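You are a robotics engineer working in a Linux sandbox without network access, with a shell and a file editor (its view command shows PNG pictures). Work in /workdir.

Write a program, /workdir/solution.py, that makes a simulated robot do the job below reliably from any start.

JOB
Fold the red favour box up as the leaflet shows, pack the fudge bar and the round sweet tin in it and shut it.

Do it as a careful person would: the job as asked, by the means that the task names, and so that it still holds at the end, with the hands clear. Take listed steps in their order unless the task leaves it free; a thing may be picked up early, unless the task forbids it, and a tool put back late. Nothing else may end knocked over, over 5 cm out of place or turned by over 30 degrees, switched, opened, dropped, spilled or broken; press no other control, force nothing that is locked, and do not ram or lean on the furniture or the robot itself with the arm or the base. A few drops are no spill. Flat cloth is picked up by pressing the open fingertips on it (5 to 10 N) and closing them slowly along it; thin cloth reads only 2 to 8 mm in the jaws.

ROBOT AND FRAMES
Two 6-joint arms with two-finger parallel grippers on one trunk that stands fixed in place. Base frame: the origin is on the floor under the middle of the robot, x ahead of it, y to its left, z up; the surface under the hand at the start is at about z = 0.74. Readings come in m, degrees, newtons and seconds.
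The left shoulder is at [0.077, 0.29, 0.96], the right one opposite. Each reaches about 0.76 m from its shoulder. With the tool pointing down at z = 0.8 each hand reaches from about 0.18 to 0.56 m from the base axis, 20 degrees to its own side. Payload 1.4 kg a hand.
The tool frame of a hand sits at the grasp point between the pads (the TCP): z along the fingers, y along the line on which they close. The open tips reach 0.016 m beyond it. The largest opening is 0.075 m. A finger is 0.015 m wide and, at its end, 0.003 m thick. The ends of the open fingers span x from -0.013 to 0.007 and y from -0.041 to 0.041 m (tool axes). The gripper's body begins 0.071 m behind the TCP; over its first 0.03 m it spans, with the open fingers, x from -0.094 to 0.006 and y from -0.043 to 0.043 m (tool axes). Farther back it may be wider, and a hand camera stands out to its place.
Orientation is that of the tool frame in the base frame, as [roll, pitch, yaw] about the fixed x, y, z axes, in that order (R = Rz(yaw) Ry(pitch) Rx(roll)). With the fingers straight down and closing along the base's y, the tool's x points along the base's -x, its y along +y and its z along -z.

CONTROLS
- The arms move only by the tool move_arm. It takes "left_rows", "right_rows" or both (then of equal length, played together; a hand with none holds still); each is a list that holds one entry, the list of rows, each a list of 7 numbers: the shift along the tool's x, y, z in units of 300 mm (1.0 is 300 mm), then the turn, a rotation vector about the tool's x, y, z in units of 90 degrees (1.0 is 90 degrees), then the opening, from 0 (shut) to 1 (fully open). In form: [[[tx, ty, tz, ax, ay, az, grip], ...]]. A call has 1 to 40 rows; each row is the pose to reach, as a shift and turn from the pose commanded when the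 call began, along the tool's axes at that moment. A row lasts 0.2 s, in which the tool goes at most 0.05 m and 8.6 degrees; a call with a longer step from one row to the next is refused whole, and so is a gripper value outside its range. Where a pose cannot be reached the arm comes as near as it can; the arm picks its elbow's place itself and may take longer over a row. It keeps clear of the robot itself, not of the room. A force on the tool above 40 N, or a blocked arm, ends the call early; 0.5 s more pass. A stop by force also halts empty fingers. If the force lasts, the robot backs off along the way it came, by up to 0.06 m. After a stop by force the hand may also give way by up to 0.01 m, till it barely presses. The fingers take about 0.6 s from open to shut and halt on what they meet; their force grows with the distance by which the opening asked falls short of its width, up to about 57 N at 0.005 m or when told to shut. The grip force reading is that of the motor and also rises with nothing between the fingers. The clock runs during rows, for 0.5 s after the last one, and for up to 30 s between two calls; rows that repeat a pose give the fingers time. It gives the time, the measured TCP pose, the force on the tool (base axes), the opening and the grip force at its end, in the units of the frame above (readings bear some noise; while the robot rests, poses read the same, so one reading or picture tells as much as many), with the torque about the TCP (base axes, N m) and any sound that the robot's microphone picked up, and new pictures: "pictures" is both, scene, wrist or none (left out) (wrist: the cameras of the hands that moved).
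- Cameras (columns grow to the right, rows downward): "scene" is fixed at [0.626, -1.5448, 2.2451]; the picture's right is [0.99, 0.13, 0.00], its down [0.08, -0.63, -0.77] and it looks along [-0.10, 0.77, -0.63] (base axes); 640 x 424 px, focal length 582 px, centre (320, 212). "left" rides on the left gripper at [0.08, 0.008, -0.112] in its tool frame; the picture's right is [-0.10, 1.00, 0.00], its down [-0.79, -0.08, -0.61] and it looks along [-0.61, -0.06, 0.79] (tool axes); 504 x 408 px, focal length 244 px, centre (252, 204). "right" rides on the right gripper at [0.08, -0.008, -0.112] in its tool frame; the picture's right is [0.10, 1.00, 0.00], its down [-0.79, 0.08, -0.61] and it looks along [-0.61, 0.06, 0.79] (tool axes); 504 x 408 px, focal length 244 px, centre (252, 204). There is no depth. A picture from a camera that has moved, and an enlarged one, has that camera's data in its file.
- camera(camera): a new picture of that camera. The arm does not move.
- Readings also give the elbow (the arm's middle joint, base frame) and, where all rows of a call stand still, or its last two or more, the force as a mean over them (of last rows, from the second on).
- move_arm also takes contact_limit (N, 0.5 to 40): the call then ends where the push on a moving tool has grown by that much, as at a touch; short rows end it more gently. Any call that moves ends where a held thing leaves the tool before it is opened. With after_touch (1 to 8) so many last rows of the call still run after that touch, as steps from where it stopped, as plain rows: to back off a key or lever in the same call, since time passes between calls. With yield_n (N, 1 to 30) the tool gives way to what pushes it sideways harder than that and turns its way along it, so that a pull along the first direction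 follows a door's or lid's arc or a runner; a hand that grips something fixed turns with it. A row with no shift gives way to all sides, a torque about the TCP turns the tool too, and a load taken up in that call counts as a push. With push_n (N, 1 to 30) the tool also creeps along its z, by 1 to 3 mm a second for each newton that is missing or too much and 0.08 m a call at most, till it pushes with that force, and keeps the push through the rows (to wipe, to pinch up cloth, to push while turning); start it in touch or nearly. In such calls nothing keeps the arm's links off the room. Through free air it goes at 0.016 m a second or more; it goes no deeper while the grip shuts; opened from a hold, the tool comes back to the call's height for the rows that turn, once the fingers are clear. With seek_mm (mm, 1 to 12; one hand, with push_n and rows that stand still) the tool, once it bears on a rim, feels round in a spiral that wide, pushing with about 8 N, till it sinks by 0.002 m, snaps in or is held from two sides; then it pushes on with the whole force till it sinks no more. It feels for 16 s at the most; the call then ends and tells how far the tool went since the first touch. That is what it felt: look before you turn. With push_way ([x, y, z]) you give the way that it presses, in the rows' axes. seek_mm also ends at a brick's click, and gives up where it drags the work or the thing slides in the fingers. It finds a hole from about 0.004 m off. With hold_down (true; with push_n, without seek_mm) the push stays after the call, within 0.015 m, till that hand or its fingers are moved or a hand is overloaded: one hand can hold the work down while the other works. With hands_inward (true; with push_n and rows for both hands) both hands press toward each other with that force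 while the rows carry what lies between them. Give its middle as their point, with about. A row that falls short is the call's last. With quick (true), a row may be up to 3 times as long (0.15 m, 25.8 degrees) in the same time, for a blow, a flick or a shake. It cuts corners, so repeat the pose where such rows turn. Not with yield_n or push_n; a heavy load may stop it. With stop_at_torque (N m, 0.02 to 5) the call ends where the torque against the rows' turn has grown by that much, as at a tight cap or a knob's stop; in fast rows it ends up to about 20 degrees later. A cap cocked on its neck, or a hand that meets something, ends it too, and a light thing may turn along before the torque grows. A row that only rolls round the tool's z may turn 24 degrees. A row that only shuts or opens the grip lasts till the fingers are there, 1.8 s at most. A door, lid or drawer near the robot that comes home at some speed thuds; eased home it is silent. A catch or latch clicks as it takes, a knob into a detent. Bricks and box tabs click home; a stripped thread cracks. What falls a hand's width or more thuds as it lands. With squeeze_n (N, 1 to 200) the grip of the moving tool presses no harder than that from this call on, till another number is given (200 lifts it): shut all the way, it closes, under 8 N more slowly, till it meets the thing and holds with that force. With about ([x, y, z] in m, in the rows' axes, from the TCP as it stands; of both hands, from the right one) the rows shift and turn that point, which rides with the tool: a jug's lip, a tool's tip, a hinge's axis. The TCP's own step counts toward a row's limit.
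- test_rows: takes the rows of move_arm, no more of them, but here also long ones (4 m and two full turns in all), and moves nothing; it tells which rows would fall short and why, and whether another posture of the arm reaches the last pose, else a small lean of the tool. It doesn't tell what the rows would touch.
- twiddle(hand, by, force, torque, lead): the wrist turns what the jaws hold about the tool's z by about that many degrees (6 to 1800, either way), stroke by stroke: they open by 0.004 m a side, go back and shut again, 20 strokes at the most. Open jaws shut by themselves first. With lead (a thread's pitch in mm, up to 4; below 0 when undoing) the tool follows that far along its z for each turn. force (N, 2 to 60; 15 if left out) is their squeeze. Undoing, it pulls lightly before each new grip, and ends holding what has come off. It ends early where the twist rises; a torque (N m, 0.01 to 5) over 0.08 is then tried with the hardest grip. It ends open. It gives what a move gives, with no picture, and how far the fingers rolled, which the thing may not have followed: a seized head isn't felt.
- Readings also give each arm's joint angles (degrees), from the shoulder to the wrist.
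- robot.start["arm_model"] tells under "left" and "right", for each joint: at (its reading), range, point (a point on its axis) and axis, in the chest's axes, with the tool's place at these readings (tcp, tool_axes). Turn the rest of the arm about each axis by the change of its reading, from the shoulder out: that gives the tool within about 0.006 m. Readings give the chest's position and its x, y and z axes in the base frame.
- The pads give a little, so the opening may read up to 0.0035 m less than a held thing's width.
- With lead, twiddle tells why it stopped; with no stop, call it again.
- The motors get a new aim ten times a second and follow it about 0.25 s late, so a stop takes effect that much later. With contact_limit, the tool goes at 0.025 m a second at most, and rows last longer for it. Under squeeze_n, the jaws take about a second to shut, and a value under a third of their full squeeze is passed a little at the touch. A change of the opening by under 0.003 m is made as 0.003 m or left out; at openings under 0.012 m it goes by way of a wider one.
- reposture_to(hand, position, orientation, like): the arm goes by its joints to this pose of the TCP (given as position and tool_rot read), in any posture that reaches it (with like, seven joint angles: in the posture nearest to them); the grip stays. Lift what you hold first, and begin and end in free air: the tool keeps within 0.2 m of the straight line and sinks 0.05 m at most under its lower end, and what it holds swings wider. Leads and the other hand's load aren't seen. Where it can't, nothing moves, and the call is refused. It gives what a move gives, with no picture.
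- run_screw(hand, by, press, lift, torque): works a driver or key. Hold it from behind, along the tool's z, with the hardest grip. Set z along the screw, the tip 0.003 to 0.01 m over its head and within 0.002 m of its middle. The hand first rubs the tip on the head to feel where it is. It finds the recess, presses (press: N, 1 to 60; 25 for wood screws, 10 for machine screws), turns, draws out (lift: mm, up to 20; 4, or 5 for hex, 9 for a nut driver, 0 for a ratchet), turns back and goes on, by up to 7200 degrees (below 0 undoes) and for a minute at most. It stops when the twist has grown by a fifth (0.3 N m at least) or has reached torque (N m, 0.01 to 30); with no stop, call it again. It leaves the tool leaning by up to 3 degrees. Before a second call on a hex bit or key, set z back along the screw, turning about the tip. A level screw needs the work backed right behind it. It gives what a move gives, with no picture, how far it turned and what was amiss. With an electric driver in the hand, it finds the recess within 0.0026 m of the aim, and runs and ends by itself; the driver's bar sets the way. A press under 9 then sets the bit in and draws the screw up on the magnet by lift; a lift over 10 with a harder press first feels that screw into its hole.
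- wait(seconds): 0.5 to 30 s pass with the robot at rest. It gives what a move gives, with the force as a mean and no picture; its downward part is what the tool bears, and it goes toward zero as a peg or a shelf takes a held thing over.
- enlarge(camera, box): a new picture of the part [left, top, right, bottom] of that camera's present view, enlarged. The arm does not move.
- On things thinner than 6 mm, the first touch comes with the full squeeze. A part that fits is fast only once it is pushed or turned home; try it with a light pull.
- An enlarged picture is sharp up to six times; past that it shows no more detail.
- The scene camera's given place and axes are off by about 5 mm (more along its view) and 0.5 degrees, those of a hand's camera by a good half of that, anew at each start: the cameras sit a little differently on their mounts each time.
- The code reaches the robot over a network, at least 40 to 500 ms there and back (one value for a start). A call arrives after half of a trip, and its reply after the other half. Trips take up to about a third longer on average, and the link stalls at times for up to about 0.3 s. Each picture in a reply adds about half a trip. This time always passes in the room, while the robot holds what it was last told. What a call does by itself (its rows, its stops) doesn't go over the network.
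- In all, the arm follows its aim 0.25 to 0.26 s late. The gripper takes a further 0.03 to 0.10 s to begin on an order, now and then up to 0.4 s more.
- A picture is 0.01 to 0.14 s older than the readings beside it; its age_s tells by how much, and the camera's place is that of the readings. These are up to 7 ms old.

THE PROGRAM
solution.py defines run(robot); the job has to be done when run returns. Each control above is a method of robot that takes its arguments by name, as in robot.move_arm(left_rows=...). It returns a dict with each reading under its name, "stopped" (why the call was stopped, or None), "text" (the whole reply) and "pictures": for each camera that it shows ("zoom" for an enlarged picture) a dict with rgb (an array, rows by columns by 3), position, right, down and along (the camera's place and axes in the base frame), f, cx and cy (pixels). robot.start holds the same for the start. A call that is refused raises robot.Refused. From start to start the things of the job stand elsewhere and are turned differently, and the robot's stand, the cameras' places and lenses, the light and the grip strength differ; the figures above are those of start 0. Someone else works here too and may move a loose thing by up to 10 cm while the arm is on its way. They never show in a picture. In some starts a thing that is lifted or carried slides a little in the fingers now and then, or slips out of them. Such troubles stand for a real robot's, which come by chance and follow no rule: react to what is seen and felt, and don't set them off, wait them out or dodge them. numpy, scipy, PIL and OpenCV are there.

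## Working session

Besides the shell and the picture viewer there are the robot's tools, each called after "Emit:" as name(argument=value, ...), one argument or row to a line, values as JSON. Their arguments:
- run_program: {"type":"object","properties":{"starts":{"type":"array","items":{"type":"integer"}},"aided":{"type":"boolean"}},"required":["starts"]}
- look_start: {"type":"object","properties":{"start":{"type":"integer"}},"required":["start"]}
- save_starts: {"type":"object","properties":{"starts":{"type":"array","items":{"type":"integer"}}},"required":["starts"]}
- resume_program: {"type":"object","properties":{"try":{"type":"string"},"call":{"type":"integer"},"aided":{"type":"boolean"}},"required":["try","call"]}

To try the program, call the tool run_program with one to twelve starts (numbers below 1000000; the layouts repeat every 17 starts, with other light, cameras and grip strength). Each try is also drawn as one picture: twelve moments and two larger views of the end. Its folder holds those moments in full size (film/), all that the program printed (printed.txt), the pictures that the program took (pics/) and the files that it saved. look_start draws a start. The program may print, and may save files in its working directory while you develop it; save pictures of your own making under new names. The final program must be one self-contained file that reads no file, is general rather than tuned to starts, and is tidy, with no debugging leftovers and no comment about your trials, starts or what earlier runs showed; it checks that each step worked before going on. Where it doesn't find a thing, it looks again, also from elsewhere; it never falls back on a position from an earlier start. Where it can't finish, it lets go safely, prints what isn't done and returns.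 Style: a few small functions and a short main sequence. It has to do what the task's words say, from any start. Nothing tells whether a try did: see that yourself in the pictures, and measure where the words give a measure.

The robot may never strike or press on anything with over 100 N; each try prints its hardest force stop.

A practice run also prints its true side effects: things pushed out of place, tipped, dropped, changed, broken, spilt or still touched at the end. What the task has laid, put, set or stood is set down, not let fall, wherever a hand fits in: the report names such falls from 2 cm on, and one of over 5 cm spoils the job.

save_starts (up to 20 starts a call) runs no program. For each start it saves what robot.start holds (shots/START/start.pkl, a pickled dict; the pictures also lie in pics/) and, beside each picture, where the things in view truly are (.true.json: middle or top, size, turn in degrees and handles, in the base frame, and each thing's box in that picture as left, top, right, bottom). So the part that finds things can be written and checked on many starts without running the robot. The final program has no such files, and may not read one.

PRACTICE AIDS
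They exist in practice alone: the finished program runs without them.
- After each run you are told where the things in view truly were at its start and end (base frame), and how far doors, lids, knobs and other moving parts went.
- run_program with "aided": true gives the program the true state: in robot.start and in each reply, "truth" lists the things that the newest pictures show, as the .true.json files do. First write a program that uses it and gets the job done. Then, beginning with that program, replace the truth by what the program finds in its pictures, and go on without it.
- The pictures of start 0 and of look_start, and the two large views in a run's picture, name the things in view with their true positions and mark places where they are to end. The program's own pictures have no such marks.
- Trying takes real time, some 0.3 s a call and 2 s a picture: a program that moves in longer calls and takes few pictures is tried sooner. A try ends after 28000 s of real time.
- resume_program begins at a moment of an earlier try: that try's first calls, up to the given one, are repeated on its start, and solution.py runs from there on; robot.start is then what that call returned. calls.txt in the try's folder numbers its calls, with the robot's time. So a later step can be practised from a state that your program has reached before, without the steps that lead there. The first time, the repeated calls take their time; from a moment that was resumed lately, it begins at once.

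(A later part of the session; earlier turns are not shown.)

```bash
cd /workdir/runs; sed -n '/MARK sur/,/^. 84/p' 058_start14/log.txt | head -24 | cut -c1-120; echo; sed -n '/MARK sur/,/MARK front/p' 058_start12/log.txt | grep -E "et_front|op_front" | cut -c1-120;  sed -n '/MARK sur/,/MARK front/p' 058_start0/log.txt | grep -E "et_front|op_front" | cut -c1-120
```

```text
MARK sur 47 t=74 [358 186 -72]
+ 52 look ratchet_front 215/222 64/78 109/118  d 0 0 0
. 53 het_front l 55 -72 6 e -5 -4 -1 F 0 1 2 w75.0  
. 55 het_front l 57 -70 0 e -3 -2 -1 F 0 3 20 w74.9  
. 56 het_front l 56 -72 0 e -4 -4 -1 F 1 -4 18 w67.3 [357 185 -72] 
. 57 het_front l 56 -63 0 e -4 -3 -1 F 3 -1 13 w60.4 [358 186 -72] fw:50 
. 58 het_front l 58 -73 50 e -2 -5 -1 F 2 2 0 w75.0 [359 186 -72] fw:21 
+ 61 look ratchet_front 219/222 100/110  d 1 0 0 fw:18/21
+ 65 look ratchet_front 217/221 60/77 106/114  d 1 0 0
. 66 het_front l 56 -70 8 e -4 -2 1 F 0 0 2 w75.0  
. 68 het_front l 58 -70 0 e -2 -2 -1 F 0 2 21 w75.0  
. 69 het_front l 58 -70 0 e -2 -2 -1 F -1 -1 15 w65.0 [358 185 -72] 
. 70 het_front l 58 -62 0 e -2 -2 -2 F 0 -4 15 w55.3 [359 185 -72] fw:72 
. 71 het_front l 58 -71 51 e -2 -3 0 F 2 2 0 w75.0 [358 185 -72] fw:34 
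+ 74 look ratchet_front 218/223 31/75 82/105  d 1 1 0 fw:31/34
. 76 oop_front l 56 -99 7 e -4 -1 -1 F 0 0 2 w75.0  
!NOTE 77 stopped in row 5 (left hand):  at 40 N 
. 77 oop_front l 62 -80 24 e 0 0 0 F -2 -2 10 w10.4 [362 184 -71] fw:61 
Trying again: the left hand was stopped on its way.
. 78 ear_hands l 61 -88 19 e -1 -8 -5 F -1 0 0 w25.5 [368 187 -71 z1 t1] fw:38 
. 80 ear_hands r 358 -185 241 e -1 0 1 F 1 1 -2 w75.0 [391 199 -70] fw:35 
+ 84 look attempt 233/240 156/166 100/124  d 0 0 0 fw:32/35

+ 66 look ratchet_front 180/182 72/78 111/117  d 0 0 0
. 67 het_front l 58 -69 6 e -2 -1 -1 F 0 0 1 w75.1  
. 69 het_front l 58 -71 -1 e -2 -3 -2 F -1 2 16 w74.9  
. 70 het_front l 58 -72 -1 e -2 -4 -2 F -1 -3 14 w67.9  
. 71 het_front l 56 -66 0 e -4 -5 -2 F 0 -5 11 w57.6  fw:50 
. 72 het_front l 58 -72 50 e -2 -4 -2 F 2 1 -1 w74.9 [403 213 -76] fw:20 
+ 75 look ratchet_front 180/183 41/76 101/110  d 0 0 0 fw:19/20
. 77 oop_front l 55 -102 7 e -5 -4 -1 F 0 0 1 w74.9  
. 78 oop_front l 64 -64 45 e 4 13 6 F 1 2 0 w2.5 [423 212 -75] fw:69 
+ 58 look ratchet_front 176/178 68/73 110/118  d 0 -1 0
. 59 het_front l 56 -71 6 e -4 -3 -1 F 0 0 1 w74.7  
. 61 het_front l 56 -71 -1 e -4 -3 -3 F -2 -1 11 w74.9  
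. 62 het_front l 56 -72 -1 e -4 -4 -3 F 0 -2 10 w67.6  
. 63 het_front l 56 -58 -8 e -4 2 -9 F -1 -6 6 w48.6 [343 108 -72] fw:4 
. 64 het_front l 59 -72 50 e -1 -4 -1 F 2 1 -1 w74.7  
+ 67 look ratchet_front 175/177 67/73 104/113  d 0 0 0 fw:5/4
+ 71 look ratchet_front 175/177 66/73 110/119  d 0 0 0
. 72 het_front l 56 -69 7 e -4 -1 0 F -1 -1 2 w74.7  
. 74 het_front l 57 -71 -2 e -3 -3 -3 F 1 0 17 w74.7  
. 75 het_front l 57 -72 -1 e -3 -4 -2 F -1 -1 12 w65.9  
. 76 het_front l 56 -62 -2 e -4 -2 -4 F -1 -6 10 w60.6  fw:52 
. 77 het_front l 59 -70 50 e -1 -2 -1 F 2 1 -2 w74.7  fw:21 
+ 80 look ratchet_front 172/175 67/72 85/95  d 0 0 0 fw:20/21
. 82 oop_front l 55 -100 8 e -5 -1 0 F 0 0 1 w74.7  
. 83 oop_front l 63 -68 43 e 3 9 4 F 0 1 0 w2.7 [357 109 -71] fw:70 
```

```bash
cd /workdir/dev; cat src/d_room.py; grep -B3 -A2 'NOTE 123' ../runs/058_start0/log.txt | cut -c1-130
```

```text
# ---------------------------------------------------------------- seeing the table and the goods

SIZES = {"board": mm(140, 220, 9), "fudge bar": mm(90, 44, 19), "sweet tin": mm(54, 54, 20)}
GOODS = ("fudge bar", "sweet tin")
SQUEEZE = {"fudge bar": 5, "sweet tin": 7}
SIDE_SHADE = {"board": 1, "fudge bar": 0.5, "sweet tin": -0.7}
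LEAST_FIT = {"board": 0.9, "fudge bar": 0.92, "sweet tin": 1.45}
CORNERS = np.array([(1, 1), (-1, 1), (-1, -1), (1, -1)]) / 2
LABEL = 0.46 * np.array([(cos(angle), sin(angle)) for angle in range(0, 360, 10)])


def level_grid(centre, reach, cell):
    steps = np.arange(-reach, reach, cell)
    return centre + np.stack(np.meshgrid(steps, steps, [0], indexing="ij"), -1)[:, :, 0]


TRUNK = np.array([[(-0.2, -0.49, 0.79), (0.165, 0.49, 0.865)], [(-0.2, -0.38, 0.865), (0.11, 0.38, 0.94)]])
CELL = 0.005
PLAN = level_grid((0.55, 0, TABLE), 0.85, CELL)


def cell_of(points):
    return tuple(np.moveaxis(((points - PLAN[0, 0]) / CELL + 0.5).clip(0, len(PLAN) - 1).astype(int), -1, 0)[:2])


def rectify(view, eye, image, grid):
    """The image's values at these points of the room; NaN where the view does not show them."""
    points = apply(inv(eye), grid)
    values = sample(image, view.project(points))
    values[~view.shows(points)] = np.nan
    return values


def log_colours(view, blur):
    return np.log(cv2.GaussianBlur(np.float32(view.rgb), (0, 0), blur) + 20)


def slopes(image):
    """An image's gradients, with all clear edges about equally strong."""
    slope = np.nan_to_num(np.gradient(image))
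    return slope / (norm(slope, axis=0) + 0.02)


def bright_rims(image):
    """A map that is positive on the bright side of edges and negative on their dark side."""
    return -sum(np.gradient(slope, axis=axis) for axis, slope in enumerate(slopes(image)))


def best_outline(name, rims, grid, sides=(0, 0), printed=0):
    """How well a thing fits maps of bright rims and of print at best, and the pose of its top there."""
    cell, fits = grid[1, 0, 0] - grid[0, 0, 0], []
    half = int(SIZES[name].max() / cell) + 5

    def sum_within(corners, image):
        outline = cv2.convexHull(np.int32(16 * (corners[:, ::-1] / cell + half)))
        return cv2.filter2D(image, -1, cv2.fillConvexPoly(np.zeros((2 * half + 1,) * 2), outline, 1, shift=4))

    for yaw in range(0, 180, 180 if name == "sweet tin" else 2):
        top = (LABEL if name == "sweet tin" else CORNERS) * SIZES[name][:2] @ spin(Z, -yaw)[:2, :2]
        length, area = cv2.arcLength(np.float32(top / cell), True), cv2.contourArea(np.float32(top / cell))
        score = (sum_within(top, (1 - SIDE_SHADE[name]) * rims / length + printed / area)
                 + sum_within(np.r_[top, top + sides], SIDE_SHADE[name] * rims / length))
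        fits.append((score.max(), pose(grid.reshape(-1, 3)[score.argmax()], yaw * Z)))
    return max(fits, key=lambda fit: fit[0])


class Room:
    """A plan of the table: where it is bare, where something pale stands on it or by it, and where the loose things lie."""

    def __init__(self):
        self.votes, self.things = np.zeros((5, *PLAN.shape[:2]), np.float32), {}
        self.to_edge = self.to_tall = self.lean = np.ones(PLAN.shape[:2])

    def add(self, view, eye, box):
        """Count what a picture shows at each cell. The bare table is the smooth region round the flat blank."""
        rgb = log_colours(view, 1.5)
        smooth = (norm(np.gradient(rgb, axis=(0, 1)), axis=0).max(2) < 0.012) & ~view.red & np.isinf(view.cover)
        regions = ndimage.label(ndimage.binary_opening(smooth, iterations=2))[0]
        round_blank = apply(inv(eye) @ box, 1.1 * np.concatenate([points[cut] for points, _, cut in RIMS.values()]))
        counts = np.bincount(regions[view.index(view.project(round_blank))], minlength=regions.max() + 1)
        bare = (counts[regions] > 8) & (regions > 0)
        if bare.any():
            tint = rgb - np.median(rgb[bare], 0)
            pale = (np.ptp(tint, axis=2) < 0.25) & (tint.mean(2) > -0.3)
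            maps = np.ones_like(bare), ndimage.binary_dilation(bare, iterations=4), pale, view.red
            self.votes[:4] += np.nan_to_num([rectify(view, eye, image, PLAN) for image in maps])
            self.votes[4] += bright_rims(rectify(view, eye, rgb[..., 1] - rgb[..., 2], PLAN + SIZES["board"] * Z))

    def survey(self, panels):
        """Draw the plan from the pictures that have been counted. Of the tall things, the leaflet has red on it and leans back."""
        seen, bare, pale, red, rims = self.votes
        blank = np.min([beside(name, apply(inv(T), PLAN)) for name, T in panels.items()], 0) < 0.015
        bare = blank | ndimage.binary_closing(blank | (bare > 0.3 * seen), iterations=3)
        score, self.things["board"] = best_outline("board", rims / (seen + 1), PLAN + SIZES["board"] * Z)
        if score < 0.25:
            raise Failed("the board with the goods is not to be seen")
        board = self.gap_to("board", PLAN) < 0.03
        patches = ndimage.label(ndimage.binary_opening(~bare & ~board & (pale > 0.5 * seen) & (PLAN[..., 0] > 0.28)))[0]
        tall = (patches > 0) & (np.bincount(patches.ravel())[patches] * CELL**2 > 0.012)
        self.to_edge, self.to_tall = (CELL * (ndimage.distance_transform_edt(free) - ndimage.distance_transform_edt(~free))
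                                      for free in (bare | board, ~tall))
        self.lean = 0.48 * (CELL * ndimage.distance_transform_edt(bare | board | (red <= 0.15 * seen)) < self.to_tall + 0.13)

    def gap_to(self, name, points):
        outside = abs(apply(inv(self.things[name]), points) + SIZES[name] * Z / 2) - SIZES[name] / 2
        return norm(outside.clip(0), axis=-1) + outside[..., :2].max(-1).clip(max=0) * (outside[..., 2] < 0)

    def locate(self, name, view, eye, centre, reach):
        """Find a thing within reach of this place, on the board or beside it."""
        grid, camera = level_grid(centre, reach, 0.0015), eye[:3, 3]
        sides = SIZES[name][2] * (camera - centre)[:2] / (camera[2] - TABLE)
        colours = rectify(view, eye, log_colours(view, 0.8), grid)
        colours[self.to_edge[cell_of(grid)] < -0.02] = np.nan
        for other in self.things.keys() - {name, "board"}:
            colours[self.gap_to(other, grid) < 0.005] = np.nan
        red, green, blue = np.moveaxis(colours, 2, 0)
        shade, printed = (green - blue, 0.6) if name == "board" else (blue, norm(slopes(red), axis=0))
        score, top = best_outline(name, bright_rims(shade), grid, sides, printed)
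        if score < LEAST_FIT[name]:
            raise Failed(f"the {name} is not to be seen")
        on_board = name != "board" and self.gap_to("board", np.r_[top[:2, 3], TABLE + 0.001]) < 0
        level = TABLE + on_board * SIZES["board"][2] + SIZES[name][2]
        top[:3, 3] += (top[:3, 3] - camera) * (level - top[2, 3]) / (top[2, 3] - camera[2])
        self.things[name] = top

    def gap(self, points, leeway=0):
        """How far these points are from the robot's trunk and, with this leeway, from what is on the table."""
        return np.min([self.to_tall[cell_of(points)] + self.lean[cell_of(points)] * (points[..., 2] - TABLE) + leeway,
                       *(self.gap_to(name, points) + leeway for name in self.things),
                       *(norm(points - points.clip(*block), axis=-1) for block in TRUNK)], 0)


+ 119 look overfold_front 118/141 32/40 54/59  d -1 1 0 bw:22/25 l:2/-1
. 121 pin r 99 -27 -3 e 3 -2 -4 F 6 -6 19 w0.0 [346 129 -86] 
. 122 let_go l -76 -68 82 e 2 5 1 F 1 -1 -2 w40.3 [347 129 -86] fw:78 
!NOTE 123 the left forearm leant on something, up to 7 N
+ 126 look fold_back_wall 181/209 24/28 26/50  d 0 2 0 fw:78/78
. 127 back_wall l -66 -132 138 e 1 -3 -1 F 1 1 2 w75.0 [346 130 -86] bw:131 l:8 
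```

```bash
cd /workdir/runs; ls 058_start0/pics | grep -E "^12[3-6]" | grep png; cd ../dev; cat > /tmp/v.py <<'EOF'
import util,glob
util.montage(sorted(glob.glob('/workdir/runs/058_start0/pics/124*.png'))+sorted(glob.glob('/workdir/runs/058_start12/pics/359*.png')),2,'/workdir/pics/z.png')
EOF
./py /tmp/v.py; grep -n "def montage" -A8 util.py
```

```text
124_zoom.png
125_left.png
126_right.png
16:def montage(ims,cols,path,scale=1):
17-    ims=[Image.open(i) if isinstance(i,str) else (Image.fromarray(i) if isinstance(i,np.ndarray) else i) for i in ims]
18-    w=max(i.width for i in ims);h=max(i.height for i in ims)
19-    W=Image.new('RGB',(w*cols,h*((len(ims)+cols-1)//cols)))
20-    for k,i in enumerate(ims): W.paste(i,(w*(k%cols),h*(k//cols)))
21-    if scale!=1: W=W.resize((int(W.width*scale),int(W.height*scale)),Image.LANCZOS)
22-    W.save(path)
```

View /workdir/pics/z.png

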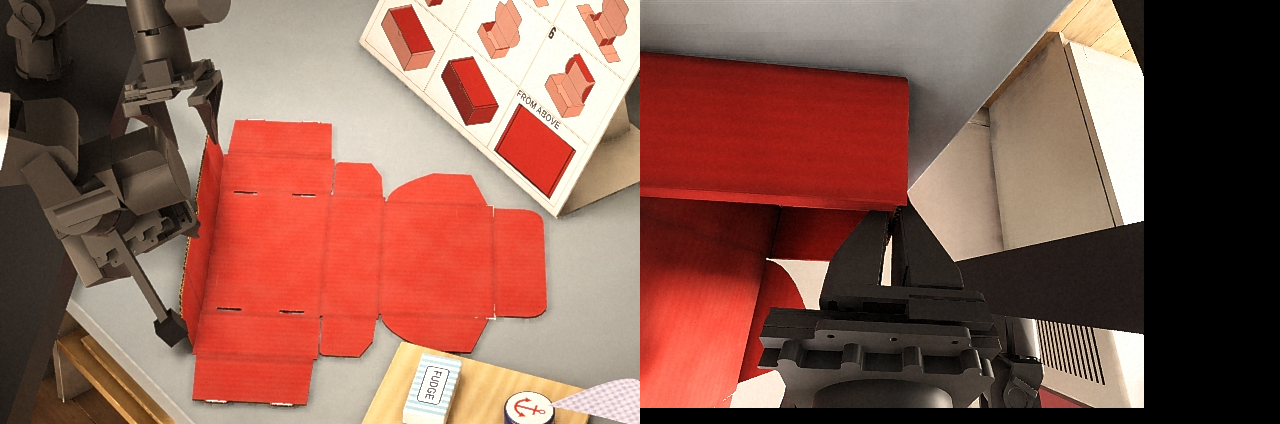

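```bash
cd /workdir/dev; cat > /tmp/e.py <<'EOF'
from ed import *
sub('c','''def distance_to_panel(''','''def in_short_steps(start, goals):
    """These poses and jaw widths, with more put in where one row could not go so far."""
    steps = []
    for T, width in goals:
        parts = 1 + int(max(norm((T - start)[:3, 3]) / 0.048, norm(turn_of(inv(start) @ T)) / 8.3))
        steps += [(blend(start, T, (i + 1) / parts), width) for i in range(parts)]
        start = T
    return steps


def distance_to_panel(''')
sub('c','''        steps = [(self.command, 0)]
''','''        steps = []
''')
sub('c','''            A, B = steps[-1][0], pose_in_range(self.hand, joints + self.slack + preload)
            parts = 1 + int(max(norm((B - A)[:3, 3]) / 0.048, norm(turn_of(inv(A) @ B)) / 8.3))
            steps += [(blend(A, B, (i + 1) / parts), width) for i in range(parts)]
        del steps[0]
        while steps:
''','''            steps.append((pose_in_range(self.hand, joints + self.slack + preload), width))
        while steps:
            steps = in_short_steps(self.command, steps)
''')
sub('c','''    def trim(self):''','''    def grip_lightly(self, step, force):
        """Close the jaws with this force, and wait till they have come to rest."""
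        self.move(step, squeeze_n=force)
        for _ in range(8):
            before = self.width
            self.move(step, step)
            if before - self.width < 0.001:
                break

    def trim(self):''')
fn('g','''
def scoop_front(arm):
    """Get one finger under the lifted front wall, carry its rim up and close the jaws on it."""
    def scoop(angle, depth, jaws, roll=-15, out=0):
        rim = pose(mm(-60, 65 * cos(angle) + out, 65 * sin(angle)), roll * X)
        hand = hand_at((0, 0, 0), (-sin(15), 0, -cos(15)), X, (0, -jaws / 2, TIP - depth / 1000))
        return Step(arm.rig.hinge("front wall") @ rim @ hand, jaws)

    start = arm.rig.angle("front wall")
    depth = min(18, 65 * sin(start) - 5)
    arm.travel(scoop(start, -30, JAWS, -4, 9))
    arm.move(scoop(start, depth, JAWS, -8, 9))
    arm.rig.expect({"front wall": 35})
    arm.move(scoop(start, depth, JAWS), scoop(start / 2 + 25, depth + 1, JAWS), scoop(50, 19, JAWS), scoop(65, 22, 0.04),
             *[scoop(77, 26, 0)] * 2, pace=0.006)
    settle(arm)
''')
sub('g','''    for x, z, angle, jaws, down in ((80, 18, 62, 0.034, 3), (100, 12, 90, 0.01, 0)):
''','''    for x, z, angle, jaws, down in ((84, 30, 66, 0.034, 3), (100, 28, 90, 0.01, 0)):
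''')
sub('g','''    rig.expect(flap(arm, 90, 70, 108))
    arm.move(*steps, Step(nip), Step(nip), pace=0.012)
    nipped = arm.width
    arm.move(Step(nip, 0.04), Step(pose(0.06 * Z) @ nip, 0.04))
    if not 0.006 < nipped < 0.0105:
        raise Failed(f"the {inner} has not gone over the ears")


def seat_tabs(arm):
    """Stroke the double wall down in a light grip, which sinks its tabs, and press its top flat with the slanted edges."""
    rig, box = arm.rig, arm.rig.box
    attitudes = closing_along(box[:3, 0])
    grips = tips_at(apply(box, mm(104.7 * arm.side, -10, 42)), attitudes[attitudes[:, 2, 2] < -cos(40)])
    grip = arm.begin(Step(pose(0.04 * Z) @ grips, 0.04), Step(grips, 0.01, -10 * Z, touching=True, holding=True))[0].pose
    arm.move(Step(grip, 0.03), Step(grip), squeeze_n=7)
    arm.move(Step(grip, 0, -12 * Z), Step(grip, 0, -24 * Z), Step(pose(-0.005 * Z) @ grip, 0, -27 * Z))
    arm.move(Step(arm.tool), Step(arm.tool, 0.03), Step(pose(0.04 * Z) @ grip, 0.03), squeeze_n=200)
''','''    rig.expect(flap(arm, 76, 45, 68))
    rig.clicks = 0
    arm.move(*steps, Step(nip), Step(nip), pace=0.012)
    for _ in range(3):
        if 0.006 < arm.width < 0.012 and rig.clicks < 2:
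            stroke_down(arm, pose(0.012 * Z) @ nip)
    arm.move(Step(arm.tool), Step(arm.tool, 0.05), Step(pose(0.06 * Z) @ nip, 0.05), squeeze_n=200)
    if not rig.clicks:
        raise Failed(f"the tabs of the {inner} have not clicked home")


def stroke_down(arm, grip):
    """Slide down the double wall in a light grip, which draws the inner wall's tabs into their slots."""
    arm.move(Step(arm.tool), *[Step(arm.tool, 0.015)] * 2, Step(grip, 0.015), squeeze_n=200)
    arm.grip_lightly(Step(grip), 7)
    arm.move(Step(grip, 0, -12 * Z), Step(grip, 0, -24 * Z), Step(pose(-0.005 * Z) @ grip, 0, -27 * Z))


def flatten_top(arm):
    """Press the top of the double wall flat with the fingers' slanted edges."""
    box = arm.rig.box
''')
fn('g','''
def fold_side(arm):
    """Raise the outer wall on this hand's side, roll the inner wall over the ears and seat its tabs."""
    rig = arm.rig
    if f"{arm.hand} outer wall" not in rig.locked:
        carry(arm.other, SIDE_ZONE)
        if rig.angle(f"{arm.hand} outer wall") < 28:
            fold_ears(arm)
            raise_flap(arm)
        if rig.locked:
            hold(arm.other)
        else:
            prop_walls(rig)
        roll_flap(arm)
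        rig.known |= flap(arm, 90, 90, 90) | {"front wall": 90, "back wall": 90}
        rig.bent.clear()
    flatten_top(arm)
''')
sub('f','''        grip = clamping(rig, "front wall", (55 * arm.side, -98), {"front wall": max(rig.angle("front wall"), 72)}, 0.046)
''','''        aside, slant = (65, 54) if rig.locked else (55, 62)
        grip = clamping(rig, "front wall", (aside * arm.side, -98), {"front wall": max(rig.angle("front wall"), 72)}, 0.046)
''')
sub('f','abs(cameras - 62) < 7','abs(cameras - slant) < 5')
sub('h','(carry, left, SHUT_ZONE)','(carry, right, SHUT_ZONE)')
sub('exp.py','(carry,L,SHUT_ZONE)','(carry,R,SHUT_ZONE)')
sub('h','''    arm.move(*[Step(grip)] * 4, squeeze_n=SQUEEZE[name])
''','''    arm.grip_lightly(Step(grip), SQUEEZE[name])
''')
sub('d','''        self.lean = 0.48 * (CELL * ndimage.distance_transform_edt(bare | board | (red <= 0.15 * seen)) < self.to_tall + 0.13)
''','''        leaflet = CELL * ndimage.distance_transform_edt(bare | board | (red <= 0.15 * seen)) < self.to_tall + 0.13
        nearest = sorted(PLAN[leaflet & tall] - panels["floor"][:3, 3], key=norm)[:150]
        self.lean = 0.48 * leaflet[..., None] * unit(sum(nearest, 0 * X))
''')
sub('d','''        self.to_edge = self.to_tall = self.lean = np.ones(PLAN.shape[:2])
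''','''        self.to_edge = self.to_tall = np.ones(PLAN.shape[:2])
        self.lean = 0 * PLAN
''')
sub('d','self.to_tall[cell_of(points)] + self.lean[cell_of(points)] * (points[..., 2] - TABLE) + leeway','self.to_tall[cell_of(points - self.lean[cell_of(points)] * (points[..., 2:] - TABLE))] + leeway')
sub('harness.py','''    if r.get('stopped') and LOCAL''','''    for a in rig.arms:
        if a.hand+'_rows' in kw and re.search("short by|leant on",r['text']):
            K=a.links(a.joints);b=hull(K,a.width);g=np.min([norm(b-b.clip(*k),axis=-1) for k in TRUNK],0)-BALL_RADIUS;f=cdist(b,np.linspace(K[0,:3,3]-.03*Z,K[2,:3,3],20)).min(1)-BALL_RADIUS+(BALL_LINK<3);h=a.gaps(K,a.width,None)[1,0]
            print('!NEAR',*[f'{n} {v.min()*1000:.0f} L{BALL_LINK[v.argmin()]}({I(BALL_CENTRE[v.argmin()]*1000)})@{I(b[v.argmin()]*1000)};' for n,v in(('trunk',g),('self',f),('any',h))])
    if r.get('stopped') and LOCAL''')
EOF
./py /tmp/e.py; cat rm.py | head -30; cat ld.py
```

```text
from ld import *
I=[];R={}
for s in(0,2,3,5,7,8,10,11,12,13,15,16):
    room=Room();r=None;o=''
    for k,f in enumerate(looks(f'051_start{s}')[:8]):
        r=replay(f,r,**({} if k else dict(first=1,ranges=[(.35,180)])));t=r.tracker;o+=f'{len(r.good)}{len(r.trusted)} '
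        for v in r.good:
            if v.camera in r.trusted: room.add(v,t.camera(v,t.state),r.box)
    try: room.survey(r.panels())
    except Failed as e: print(s,e);continue
    sc=0;bare=room.to_edge>0;R[s]=room.__dict__
    g=np.mean([r.st['T'][n]['centre'] for n in('fudge bar','round sweet tin')],0)
    0 and print(s,o,round(sc,2),(room.things['board'][:2,3]-g[:2])*1000,(r.box[:2,3]-r.st['T']['red favour box']['centre'][:2])*1000)
    seen,b,p,_,_=room.votes
    I.append(np.stack([255*(room.to_tall<0)+200*room.lean,200*b/(seen+1e-6)+55*bare,255*(room.gap_to('board',PLAN+.005*Z)<0)+60*(seen==0)],-1).clip(0,255)[50:260,40:320][::-1,::-1])
[r.pop('votes') for r in R.values()];pickle.dump(R,open('rooms.pkl','wb'));grid(I,4,scale=1)
from base import *
import zlib,json,copy
from PIL import Image
_P={}
def pics(d):
    if d not in _P:
        _P[d]={}
        for f in glob.glob(d+'/pics/*.png'):
            a=np.array(Image.open(f).convert('RGB'));_P[d][zlib.crc32(np.ascontiguousarray(a[::7,::7]).tobytes())]=f
    return _P[d]
def load(f,after=True):
    st=pickle.load(open(f,'rb'));P=pics(os.path.dirname(f));t=Tracker.__new__(Tracker);t.__dict__.update(st['tracker'])
    if after: t.state=st['after']
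    V=[View(c,dict(p,rgb=np.array(Image.open(P[p['rgb']]).convert('RGB'))),a) for c,p,a in st['views']]
    for v in V: t.hide_robot(v)
    return st,t,V
def looks(run): return sorted(glob.glob(f'/workdir/runs/{run}/look*.pkl'))
def grid(ims,cols,name='z',scale=1):
    h=max(i.shape[0] for i in ims);w=max(i.shape[1] for i in ims);o=np.zeros((h*-(-len(ims)//cols),w*cols,3),np.uint8)
    for k,i in enumerate(ims): o[k//cols*h:k//cols*h+i.shape[0],k%cols*w:k%cols*w+i.shape[1]]=np.nan_to_num(i)
    Image.fromarray(cv2.resize(o,None,fx=scale,fy=scale,interpolation=cv2.INTER_AREA)).save(f'/workdir/pics/{name}.png')
def replay(f,rig=None,**k):
    """run Rig.look on a saved look; with rig given, keep its tracker"""
    st,t,V=load(f,False);r=Rig.__new__(Rig);r.__dict__.update(dict(trusted={'left','right'}),**st['rig']);r.readings=st['readings'];r.tracker=rig.tracker if rig else t
    if rig: r.trusted=rig.trusted
    if k.pop('first',0): r.trusted=set()
    r.left,r.right=r.arms=Arm.__new__(Arm),Arm.__new__(Arm)
    for a,d in zip(r.arms,st['arms']): a.__dict__.update(d);a.rig=r
    for v in V: r.tracker.hide_robot(v)
    r.view=lambda c,s=0:[v for v in V if v.camera==c][0];r.st=st;r.V=V;r.good=r.look(**k);return r
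```

```bash
cd /workdir/dev; sed -i 's/200\*room.lean,/200*norm(room.lean,axis=2),/; s/    0 and print(s,o.*/    print(s,np.round(bearing(*room.lean.sum((0,1))[1::-1])),end="; ")/' rm.py; ./py rm.py; cat > ov.py <<'EOF'
"""ov.py run:n run:n ... overlay of the fit (even if lost)"""
from ld import *
import sys
I=[];_f=Tracker.fit
def f(t,*a):
    r=_f(t,*a);t.last=r;return r
Tracker.fit=f
for a in sys.argv[1:]:
    run,n=a.split(':');p=f'/workdir/runs/{run}/look{int(n):04d}.pkl';st,t,V=load(p,False)
    class R: tracker=t;trusted={'left','right','scene'}
    try: replay(p,R)
    except Failed: print('LOST')
    s=t.last[0];print(a,*zip(t.last[3].tolist(),t.last[2].tolist()),np.round(s[2:5]-(.7414,0,0),3),' '.join(f"{''.join(w[0] for w in c.split())}:{s[slot(c)]:.0f}/{st['T'].get(c,{}).get('now',0):.0f}" for c in CREASES if abs(s[slot(c)]-st['T'].get(c,{}).get('now',0))>2))
    for v in V:
        im=v.rgb.copy();im[np.isfinite(v.cover)]//=2;due,rb=v.due(t.panels_seen(v,s));px,out=t.edges(v,s);off,seen=v.match(px,out,rb,3)
        for i in np.flatnonzero(due): cv2.circle(im,np.int32(px[i]+.5).tolist(),2,(0,255,0) if seen[i] and abs(off[i])<2 else (0,90,255),-1)
        I.append(im[:408,68:572] if v.camera=='scene' else im)
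grid(I,3,scale=.8)
EOF
./py ov.py 058_start14:191 058_start14:205
```

```text
0 41.0; 2 51.0; 3 -5.0; 5 43.0; 7 44.0; 8 41.0; 10 50.0; 11 4.0; 12 -6.0; 13 36.0; 15 43.0; 16 -1.0; LOST
058_start14:191 (135, 241) (106, 188) (30, 97) [ 0. -0.  0.] l:-3/1
LOST
058_start14:205 (85, 181) (19, 35) (10, 43) [ 0. -0.  0.] bw:65/56 l:8/1 lbe:82/87
```

View /workdir/pics/z.png

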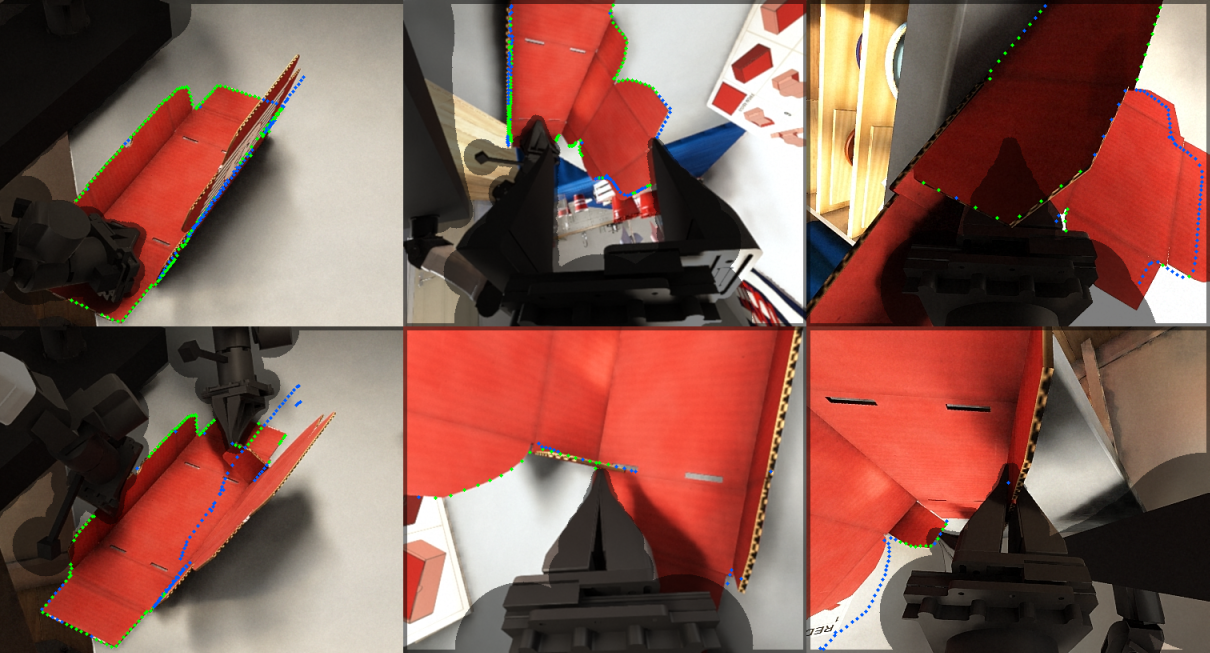

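```bash
cd /workdir/dev; cat > /tmp/e.py <<'EOF'
from ed import *
fn('e','''
    def guess(self, views, far, turn, creases):
        """A rough state from a search for the box this far round, for a hand camera's tilt, and for these creases' angles."""
        state = self.tracker.search(views, self.tracker.state, SLIDE, (far, far, turn), far)
        for view in views[1:]:
            if view.camera not in self.trusted:
                state = self.tracker.search([view], state, ERRORS[view.camera].start + np.arange(9, 12), 10, 0.06)
        for crease in sorted(creases, key=slot):
            state = self.tracker.scan(views, state, crease)
        return state

    def look(self, span=0.32, far=0.14, turn=45):
        """Find the box and the angles of its creases anew, and return the views that bear them out."""
        views, tracker = [self.view(camera, span) for camera in ("scene", "left", "right")], self.tracker
        tracker.reset(SLIDE, (0.015, 0.015, 4))
        tracker.reset(TILT, (0.0004, 0.2, 0.15), (TABLE + CARD / 2, 0, 0))
        for crease in CREASES:
            tracker.reset([slot(crease)], 1.5 if crease in self.known else 5, self.known.get(crease))
        for arm in self.arms:
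            tracker.reset(JITTER[arm.hand], JITTER_SPREAD * (6 if arm.has_box or norm(arm.preload) > 2 else 1), 0)
        fits, free = [], CREASES - self.known.keys()
        for search in ((0.015, 5, self.bent), (0.015, 5, free), (far, turn, free)):
            fits.append(tracker.fit(views, self.guess(views, *search)))
            if fits[-1].surplus(0.66) > 10:
                break
        fit = max(fits, key=Fit.surplus)
        if fit.surplus() < 15:
            raise Failed("the box is not to be seen")
        self.trusted |= {view.camera for view, good in zip(views, fit.found > 0.5 * fit.due + 15) if good}
        fitting = [view for view, good in zip(views, fit.found >= 0.4 * fit.due) if good]
        tracker.state, tracker.doubt, *_ = fit if fitting == views else tracker.fit(fitting, fit.state)
        self.bent.clear()
        return fitting
''','look')
sub('e','look_round([(0.35, 180)])','look_round(0.35, 180)')
sub('b','''class Tracker:''','''class Fit(NamedTuple):
    """A state with its covariance, and how many rim points were due and found in each picture."""

    state: np.ndarray
    doubt: np.ndarray
    due: np.ndarray
    found: np.ndarray

    def surplus(self, share=0.5):
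        return (self.found - share * self.due).sum()


class Tracker:''')
sub('b','"""The state near `guess` that fits the pictures, its covariance, and the rim points due and found in each."""','"""The state near `guess` that fits the pictures."""')
sub('b','return state, doubt, due.sum(1), found.sum(1)','return Fit(state, doubt, due.sum(1), found.sum(1))')
sub('g','rig.expect({"back wall": 28, "lid": 0})','rig.expect({"back wall": 28})')
sub('g','rig.expect({"back wall": rest, "lid": 0})','rig.expect({"back wall": rest})')
sub('e','''            self.bent.add(crease)
''','''            self.bent |= {crease, PANELS[crease].parent} & (CREASES - self.known.keys())
''')
sub('harness.py',"r=_f(t,*a);DEV['fit']=r[2],r[3];return r","r=_f(t,*a);DEV['fit']=r[2],r[3];DEV['nf']=DEV.get('nf',0)+1;return r")
sub('harness.py',"q=' '.join(f'{b}/{a}' for a,b in zip(*DEV['fit']))","q=f\"{DEV['fit'][1].sum()/max(1,DEV['fit'][0].sum()):.2f}\"+'*'*(DEV.pop('nf')-1)")
sub('rm.py','ranges=[(.35,180)]','far=.35,turn=180')
EOF
./py /tmp/e.py; cat > vt.py <<'EOF'
"""vt.py run [first last]: replay saved looks, print the wrong ones"""
from ld import *
import sys,time
lo,hi=map(int,sys.argv[2:4]) if len(sys.argv)>2 else (46,9999);n=0;t0=time.time()
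off=(lambda s:s['after'][:2]-s['T']['red favour box']['centre'][:2])(pickle.load(open(looks(sys.argv[1])[7],'rb')))
for p in looks(sys.argv[1]):
    k=int(p[-8:-4])
    if not lo<=k<=hi: continue
    n+=1;st,t,V=load(p,False)
    class R: tracker=t;trusted={'left','right','scene'}
    try: replay(p,R)
    except Failed: print(k,st['caller'],'LOST');continue
    s=t.state;T=st['T'];b=T['red favour box'];d=np.r_[(s[:2]-b['centre'][:2]-off)*1000,s[5]-b['yaw']]
    bad=[f"{''.join(w[0] for w in c.split())}:{s[slot(c)]:.0f}/{T[c]['now']:.0f}" for c in CREASES if c in T and T[c].get('n',0)>k-3 and abs(s[slot(c)]-T[c]['now'])>5 and c not in st['rig']['known']]
    if bad or (abs(d)>(4,4,2)).any(): print(k,st['caller'],d.round(),*bad)
print(n,'looks',round((time.time()-t0)/n,1),'s each')
EOF
export OPENBLAS_NUM_THREADS=1; ./py vt.py 058_start14 46 306 > /tmp/a & ./py vt.py 058_start12 > /tmp/b; wait; cat /tmp/a /tmp/b
```

```text
187 fold_back_wall LOST
268 sweep [-0.  0. -0.] rfe:91/82
295 prop_walls [-1.  1.  1.] riw:6/1
45 looks 1.3 s each
356 twist [-2.  0. -0.] llw:71/80
361 twist [ 1.  4. -0.] tf:106/91 llw:87/80
64 looks 1.3 s each
```

```bash
cd /workdir/dev; ./two 12 0 sur-end v='!M' | cut -c1-140
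```

```text
== 12
MARK sur 45 t=44 [444 228 -76]
! Failed: the left hand has not got the front wall
 real 31s
== 0
MARK sur 45 t=47 [265 124 -60]
! Failed: the left hand has not got the front wall
 real 39s
```

```bash
cd /workdir/dev; tail -7 /tmp/loc12/log.txt | head -5| cut -c1-140; grep ' 187 look' ../runs/058_start14/log.txt; python3 go.py local 12 front from=sur set="SPLIT=('scoop_front',)" | grep oop_ | cut -c1-150
```

```text
. 77 het_front l 60 -67 51 e 0 1 0 F 0 0 0 w75.0 [405 233 -73] fw:29 Lf+/fw=10 Lf-/fw=24 Lf+/f=17
+ 80 look ratchet_front 0.96  d 0 0 0 fw:30/29
. 82 oop_front l 65 -92 21 e 0 0 0 F 0 0 0 w75.0  
. 83 oop_front l 67 -74 39 e 0 1 0 F 0 0 0 w-1.8 [425 239 -70] Lf-/fw=1
! Failed: the left hand has not got the front wall
+ 187 look fold_back_wall 230/294 13/25  d 0 0 0 bw:64/69 l:0/1
. 82 oop_front <-3 -1 10|-10 0 -3> l 65 -92 20 e 0 0 0 F 0 0 0 w75.0  
. 83 oop_front <-3 -2 9|-10 1 -2> l 65 -83 25 e 0 0 0 F 0 0 0 w75.0 [406 234 -73] 
. 84 oop_front <-3 -2 9|-10 1 -2> l 65 -77 33 e 0 -1 -1 F 0 0 0 w75.0 [413 236 -72] Lf-/fw=1
. 85 oop_front <-3 -2 9|-10 1 -2> l 65 -68 41 e 0 -1 -1 F 0 0 0 w75.0 [421 239 -71] Lf-/fw=1
. 86 oop_front <-3 -2 9|-10 1 -2> l 66 -70 43 e 1 -1 0 F 0 0 0 w40.0 [423 239 -71] 
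. 87 oop_front <-3 -2 9|-10 1 -2> l 67 -74 39 e 0 1 0 F 0 0 0 w-1.8  
. 88 oop_front <-3 -2 9|-10 1 -2> l 67 -74 39 e 0 0 0 F 0 0 0 w-1.8  
```

```bash
cd /workdir/dev; cat > /tmp/e.py <<'EOF'
from ed import *
sub('g','"""Get one finger under the lifted front wall, carry its rim up and close the jaws on it."""','"""Get one finger under the lifted front wall, and rise with its rim as the closing jaws lever it up."""')
sub('g','depth = min(18, 65 * sin(start) - 5)','depth = min(30, 65 * sin(start) - 4)')
sub('g','''    arm.move(scoop(start, depth, JAWS), scoop(start / 2 + 25, depth + 1, JAWS), scoop(50, 19, JAWS), scoop(65, 22, 0.04),
             *[scoop(77, 26, 0)] * 2, pace=0.006)
''','''    arm.move(*(scoop(angle, depth, 0.005 + depth / 1000 * sin(75 - angle) / cos(75 - angle)) for angle in np.linspace(start, 75, 6)),
             *[scoop(77, depth, 0)] * 2, pace=0.005)
''')
sub('g','''            if rig.angle("front wall") < 19:''','''            if rig.angle("front wall") < 26:''')
sub('g','''        for _ in range(4):
            if rig.angle("front''','''        for _ in range(5):
            if rig.angle("front''')
sub('g','require(rig, "front wall", 16)','require(rig, "front wall", 20)')
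EOF
./py /tmp/e.py; ./two 12 0 front-end from=sur v='!M' | cut -c1-140
```

```text
== 12
MARK front 98 t=103 [375 197 -85] fw:70
MARK back 139 t=167 [368 201 -87] fw:68 bw:62 l:3
MARK ears 194 t=244 [382 206 -86] fw:83 bw:59 rfe:92 rbe:90 lfe:91 lbe:90
! 227 look prop_walls 0.95  d 0 0 0 rwt:8/3
! Failed: the tabs of the right inner wall have not clicked home
 real 116s
== 0
! Failed: the box does not follow the hand
 real 26s
```

```bash
cd /workdir/dev; tail -24 /tmp/loc12/log.txt | head -9| cut -c1-150; echo; tail -16 /tmp/loc0/log.txt | head -13| cut -c1-130; grep -n "click" -B6 -A3 sim.py | cut -c1-260
```

```text
. 222 hold r 53 -74 32 e -2 2 2 F 0 1 1 w2.3 [377 198 -89] 
. 223 end_front r 53 -63 33 e -1 3 0 F -1 0 10 w2.4 [380 199 -89] fw:89 
! 227 look prop_walls 0.95  d 0 0 0 rwt:8/3
. 229 rop_walls l -107 -5 59 e -1 -2 -1 F -1 2 30 w74.7  bw:92 Lf-mid/lbe=16 Lf-mid/llw=1 Lf+mid/lfe=21
. 230 let_go r 78 -67 82 e 0 0 -1 F 0 0 0 w40.0  
+ 233 look prop_walls 0.95  d 0 0 0 fw:89/90 bw:92/92 row:39/39
+ 237 look roll_flap 0.94  d 1 0 0
. 238 roll_flap r 104 0 32 e -1 0 4 F 1 -6 7 w8.3 [381 199 -89] rfe:90 row:90 rwt:68 riw:113 Rf+/riw=60 Rf-/row=62
. 239 roke_down r 101 -1 39 e -4 -1 -1 F -1 0 -1 w15.1 [381 199 -89 z1 t1] riw:102 Rf-/row=58 Rf+/riw=57

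+ 78 look drag 0.97**  d 0 1 0
+ 82 look drag 0.96  d 0 0 0
. 83 drag l -65 107 61 e 0 -1 0 F 0 0 0 w-1.8  
+ 86 look drag 0.98**  d 0 1 0
+ 90 look drag 0.96  d 0 0 0
. 91 drag l -65 107 61 e 0 -1 0 F 0 0 0 w-1.8  
+ 94 look drag 0.97**  d 0 1 0
+ 98 look drag 0.96  d 0 0 0
. 99 drag l -65 107 61 e 0 -1 0 F 0 0 0 w-1.8  
+ 102 look drag 0.98**  d 0 1 0
+ 106 look drag 0.96  d 0 1 0
. 107 drag l -65 107 61 e 0 -1 0 F 0 0 0 w-1.8  
+ 110 look drag 0.97**  d 0 1 0
108-                a=s.ai[h];d.ctrl[a:a+6]+=(np.radians(s.q[h]+s.off[h])-d.ctrl[a:a+6])*.09
109-                s.gnow[h]+=np.clip(s.g[h]-s.gnow[h],-.00125,.00125);d.ctrl[a+6]=s.gnow[h]/2-(.003 if s.gnow[h]==0 else 0)
110-            mujoco.mj_step(m,d,5)
111-            q=d.qpos[s.ci];s.rest=np.clip(s.rest,.62*(q-s.yld),q+1.1*s.yld);m.qpos_spring[s.ci]=np.clip(s.rest,.96*q-.22,q+.22)
112-            if k%10==9:
113-                for h in FOOT:
114:                    if norm(d.site(h+'a').xpos-d.site(h+'b').xpos)<.0012: s.heard=getattr(s,'heard','')+'click, click'*(1-int(d.eq_active[m.equality(h).id]));d.eq_active[m.equality(h).id]=1
115-                for key,f in s.contacts().items(): s.touch[key]=max(s.touch.get(key,0),norm(f))
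116-        if s.hook: s.hook(s)
117-    def contacts(s):
```

```bash
cd /workdir/dev; tail -15 /tmp/loc12/log.txt | head -12| cut -c1-130; grep -n "squeeze" sim.py | cut -c1-250
```

```text
. 240 p_lightly r 103 -1 38 e -2 -1 -2 F -3 2 -2 w9.1 [380 199 -89] riw:112 Rf-/row=8 Rf+/riw=10
. 241 p_lightly r 104 -1 38 e -1 -1 -2 F 0 0 -1 w9.0  Rf-/row=8 Rf+/riw=10
. 242 roke_down r 104 -14 20 e -1 -14 -15 F -2 4 17 w9.9 [379 199 -89] Rf-/row=12 Rf+/riw=11 Rf+/fw=16
. 243 roke_down r 104 -5 35 e -1 -5 -5 F -1 -1 -2 w15.2 [380 196 -88 z2 t1] riw:104 lfe:93 Rf-/row=59 Rf+/riw=57 Rf+/fw=1
. 244 p_lightly r 106 -5 36 e 1 -5 -4 F -1 -2 -2 w8.8  riw:112 Rf-/row=9 Rf+/riw=9
. 245 p_lightly r 106 -4 36 e 1 -4 -4 F 1 -2 -1 w8.8  Rf-/row=9 Rf+/riw=9
. 246 roke_down r 107 -14 18 e 2 -14 -17 F -2 4 14 w9.2 [379 195 -89] lfe:90 lbe:86 Rf-/row=9 Rf+/riw=9 Rf+/fw=12
. 247 roke_down r 104 -5 35 e -1 -5 -5 F 0 -2 -2 w15.2 [379 196 -89 z2 t1] riw:104 lfe:93 lbe:89 Rf-/row=59 Rf+/riw=57 Rf+/fw=1
. 248 p_lightly r 107 -5 36 e 2 -5 -4 F -1 -2 -2 w8.8  riw:112 Rf-/row=9 Rf+/riw=9
. 249 p_lightly r 106 -4 36 e 1 -4 -4 F -2 -1 -2 w8.8 [379 196 -89 z3 t1] Rf-/row=9 Rf+/riw=10
. 250 roke_down r 108 -15 17 e 3 -15 -18 F -3 4 12 w9.5 [378 195 -89] lfe:89 lbe:85 Rf-/row=8 Rf+/riw=21 Rf+/fw=10
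. 251 roll_flap r 105 0 88 e 0 0 0 F 0 0 0 w50.0 [377 195 -89] row:42 rwt:38 riw:57 Rf-/row=59 Rf+/riw=57 Rf+/fw=9 Rf-/rwt=2
138:    def move_arm(s,left_rows=None,right_rows=None,squeeze_n=None,pictures=None):
143:            if squeeze_n: s.m.actuator_forcerange[s.ai[h]+6,0]=-2*min(57,squeeze_n)
```

```bash
cd /workdir/dev; cat > /tmp/e.py <<'EOF'
from ed import *
sub('g','''    for _ in range(3):
        if 0.006 < arm.width < 0.012 and rig.clicks < 2:
            stroke_down(arm, pose(0.012 * Z) @ nip)''','''    for squeeze in (7, 8, 10):
        if 0.006 < arm.width < 0.012 and rig.clicks < 2:
            stroke_down(arm, pose(0.012 * Z) @ nip, squeeze)''')
sub('g','def stroke_down(arm, grip):','def stroke_down(arm, grip, squeeze):')
sub('g','arm.grip_lightly(Step(grip), 7)','arm.grip_lightly(Step(grip), squeeze)')
EOF
./py /tmp/e.py; timeout 560 python3 go.py local 12 lock,wl,wr,tuck,toD,fudge,tin,shut,end from=ears v='!M?' | sed -E 's/ (rfe|rbe|row|rwt|riw|lfe|lbe|low|lwt|liw):[0-9]+//g' | cut -c1-140
```

```text
! 202 look st_lock 0.77  d -6 0 0 fw:89/84
MARK lock 202 t=253 [388 206 -87] fw:84 bw:84
! 206 look hold 0.76  d -6 0 0
! 210 look hold 0.70  d -6 0 0
! 222 look twist 0.51** LOST d 0 0 0
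! Failed: the box is not to be seen
 real 10s
```

```bash
cd /workdir/dev; grep -n "def set_angles" -A8 sim.py | cut -c1-220; grep -n "def view" -A22 sim.py | cut -c1-240; tail -9 /tmp/loc12/log.txt | cut -c1-130
```

```text
189:    def set_angles(s,a):
190-        for k,v in a.items():
191-            for c,i in zip(CREASES,s.ci):
192-                if k in c: s.d.qpos[i]=np.radians(v);s.m.qpos_spring[i]=np.radians(max(0,v-4))
193-        s.step(.3)
187:    def view(s,eye,at,f=700,W=400,H=300):
188-        z=unit(np.subtract(at,eye));x=unit(np.cross(z,Z));C=pose(eye);C[:3,:3]=np.stack([x,np.cross(z,x),z],1);return s.render(C,f,W/2,H/2,W,H)
189-    def set_angles(s,a):
190-        for k,v in a.items():
191-            for c,i in zip(CREASES,s.ci):
192-                if k in c: s.d.qpos[i]=np.radians(v);s.m.qpos_spring[i]=np.radians(max(0,v-4))
193-        s.step(.3)
. 212 end_front r 63 -63 33 e 0 0 -1 F -1 -1 10 w2.4 [388 208 -88] 
. 213 carry r 124 -63 36 e -3 2 2 F 0 0 1 w2.4 [379 157 -78 z1 t1] 
. 214 end_front r 62 -61 33 e 1 -1 -3 F -2 1 6 w2.4 [379 156 -78] 
+ 217 look carry 0.79  d 0 0 0
. 218 end_front r 66 -66 33 e 2 0 -3 F -2 -1 7 w2.4  fw:90 
! 222 look twist 0.51** LOST d 0 0 0
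! Failed: the box is not to be seen
. 222  l -159 84 178 e 0 0 0 F 0 0 0 w40.0  
. 222  r 66 -66 33 e 2 0 -3 F -2 -1 7 w2.4  
```

```bash
cd /workdir/dev; cat > /tmp/e.py <<'EOF'
from ed import *
sub('e','fits, free = [], CREASES - self.known.keys()','fits, free = [], CREASES - self.known.keys() | {"lid"}')
sub('sim.py','s.m.qpos_spring[i]=np.radians(max(0,v-4))','s.m.qpos_spring[i]=s.rest[CREASES.index(c)]=np.radians(v)')
sub('exp.py',"{'wing':92}","{'wing':86}")
sub('harness.py',"if abs(tang(c)-(0 if every else old.get(c,0)))>1.9:","if abs(tang(c)-(0 if every else old.get(c,0)))>1.9 and not(every and 'r w' not in c[:0] and c[:4] in('left','righ') and 'wing' not in c and tang(c.split()[0]+' outer wall')>88):")
EOF
./py /tmp/e.py; timeout 560 python3 go.py local 12 lock,wl,wr,tuck,toD,fudge,tin,shut,end from=ears v='!M?' | cut -c1-140
```

```text
MARK lock 202 t=253 [390 206 -87] fw:90 bw:90
! 235 look sweep 0.71  d -1 0 0 llw:89/76
MARK wl 235 t=285 [385 152 -80 z2 t1] fw:90 bw:90 llw:76
! 240 look hold 0.75  d 0 0 0 llw:77/72
! Failed: the right lid wing is not folded far enough
 real 35s
```

```bash
cd /workdir/dev; timeout 560 python3 go.py local 12 wl from=lock set="SPLIT=('sweep',)" | grep -E "sweep" | cut -c1-150; sed -n '/MARK sl/,/MARK wr/p' ../runs/058_start12/log.txt | grep -E "twist|sweep" | cut -c1-130
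```

```text
. 232 sweep <-8 -3 5|-3 -4 -8> l -140 48 129 e 0 0 0 F 0 0 0 w-1.8  
. 233 sweep <-8 -3 5|-3 -4 -8> l -130 37 128 e 0 0 0 F -1 0 0 w-1.8  Lf-/llw=1
. 234 sweep <-8 -3 5|-3 -4 -8> l -117 25 128 e 1 -3 -1 F -3 1 0 w-1.9 [382 150 -80 z1 t1] bw:91 llw:60 Lf-/llw=4
. 235 sweep <-8 -3 5|-3 -4 -8> l -104 23 129 e 1 -1 0 F -3 1 0 w-1.9 [383 150 -80 z2 t1] llw:79 Lf-/llw=4
. 236 sweep <-8 -3 5|-3 -4 -8> l -90 26 129 e 0 2 1 F -3 1 0 w-1.9 [384 149 -80 z1 t1] llw:97 Lf-/llw=4
. 237 sweep <-8 -3 5|-5 -1 -9> l -78 34 130 e -2 6 1 F -3 1 0 w-1.8 [385 149 -81 z1 t1] llw:112 Lf-/llw=4 Lf+/llw=2
. 238 sweep <-8 -3 5|-6 2 -8> l -69 47 131 e -5 9 2 F -4 0 0 w-1.8 [387 147 -81] bw:88 llw:124 Lf+/llw=4 Lf-/llw=2
. 239 sweep <-8 -3 5|-6 2 -8> l -62 61 132 e -6 11 3 F -4 -1 2 w-1.8 [388 145 -82] bw:84 l:-2 llw:131 Lf+/llw=5
. 240 sweep <-8 -3 5|-6 2 -8> l -56 73 132 e -3 9 3 F -1 -4 3 w-1.9 [390 145 -82] l:-5 llw:141 Lf+/llw=5
. 241 sweep <-8 -3 5|-6 2 -8> l -73 36 127 e -4 3 -2 F -2 0 0 w-1.8 [388 146 -81] bw:90 l:-2 llw:115 Lf+/llw=4
. 242 sweep <-8 -3 5|-5 -1 -9> l -106 23 129 e 0 0 0 F 0 0 0 w-1.8 [387 146 -80 z2 t1] llw:75 Lf+/llw=2 Lf-/llw=2
! 245 look sweep 0.69  d -2 0 0 llw:88/75
+ 304 look twist 107/151 78/189 54/97  d 0 3 0
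. 305 twist l -130 68 136 e 0 -1 -2 F -2 2 3 w2.2  
. 306 twist l -139 24 185 e 1 3 2 F 2 0 -1 w30.1 [364 158 -80] llw:45 
+ 309 look twist 83/118 116/173 58/98  d 2 1 0 llw:46/45
+ 313 look sweep 113/154 69/141 53/100  d 1 2 0
. 314 sweep l -107 29 130 e -1 4 0 F 1 -2 -1 w0.0 [365 157 -80] llw:82 
+ 317 look sweep 124/162 67/150 54/101  d 1 2 0 llw:83/83
+ 338 look twist 105/148 51/112 143/228  d 3 0 0
. 339 twist r 131 66 136 e 1 -2 -3 F -1 2 2 w2.2  
. 340 twist r 138 20 183 e -1 1 -1 F -3 3 0 w30.1 [386 184 -86] rlw:45 
+ 343 look twist 96/159 48/107 111/156  d 3 1 0 rlw:46/45
+ 347 look sweep 105/151 45/109 56/84  d 2 0 1
. 348 sweep r 106 23 124 e 1 -1 -5 F -1 2 -3 w0.0 [387 185 -85] rlw:81 
+ 351 look sweep 106/135 53/105 79/101  d -2 0 0 rlw:81/80
```

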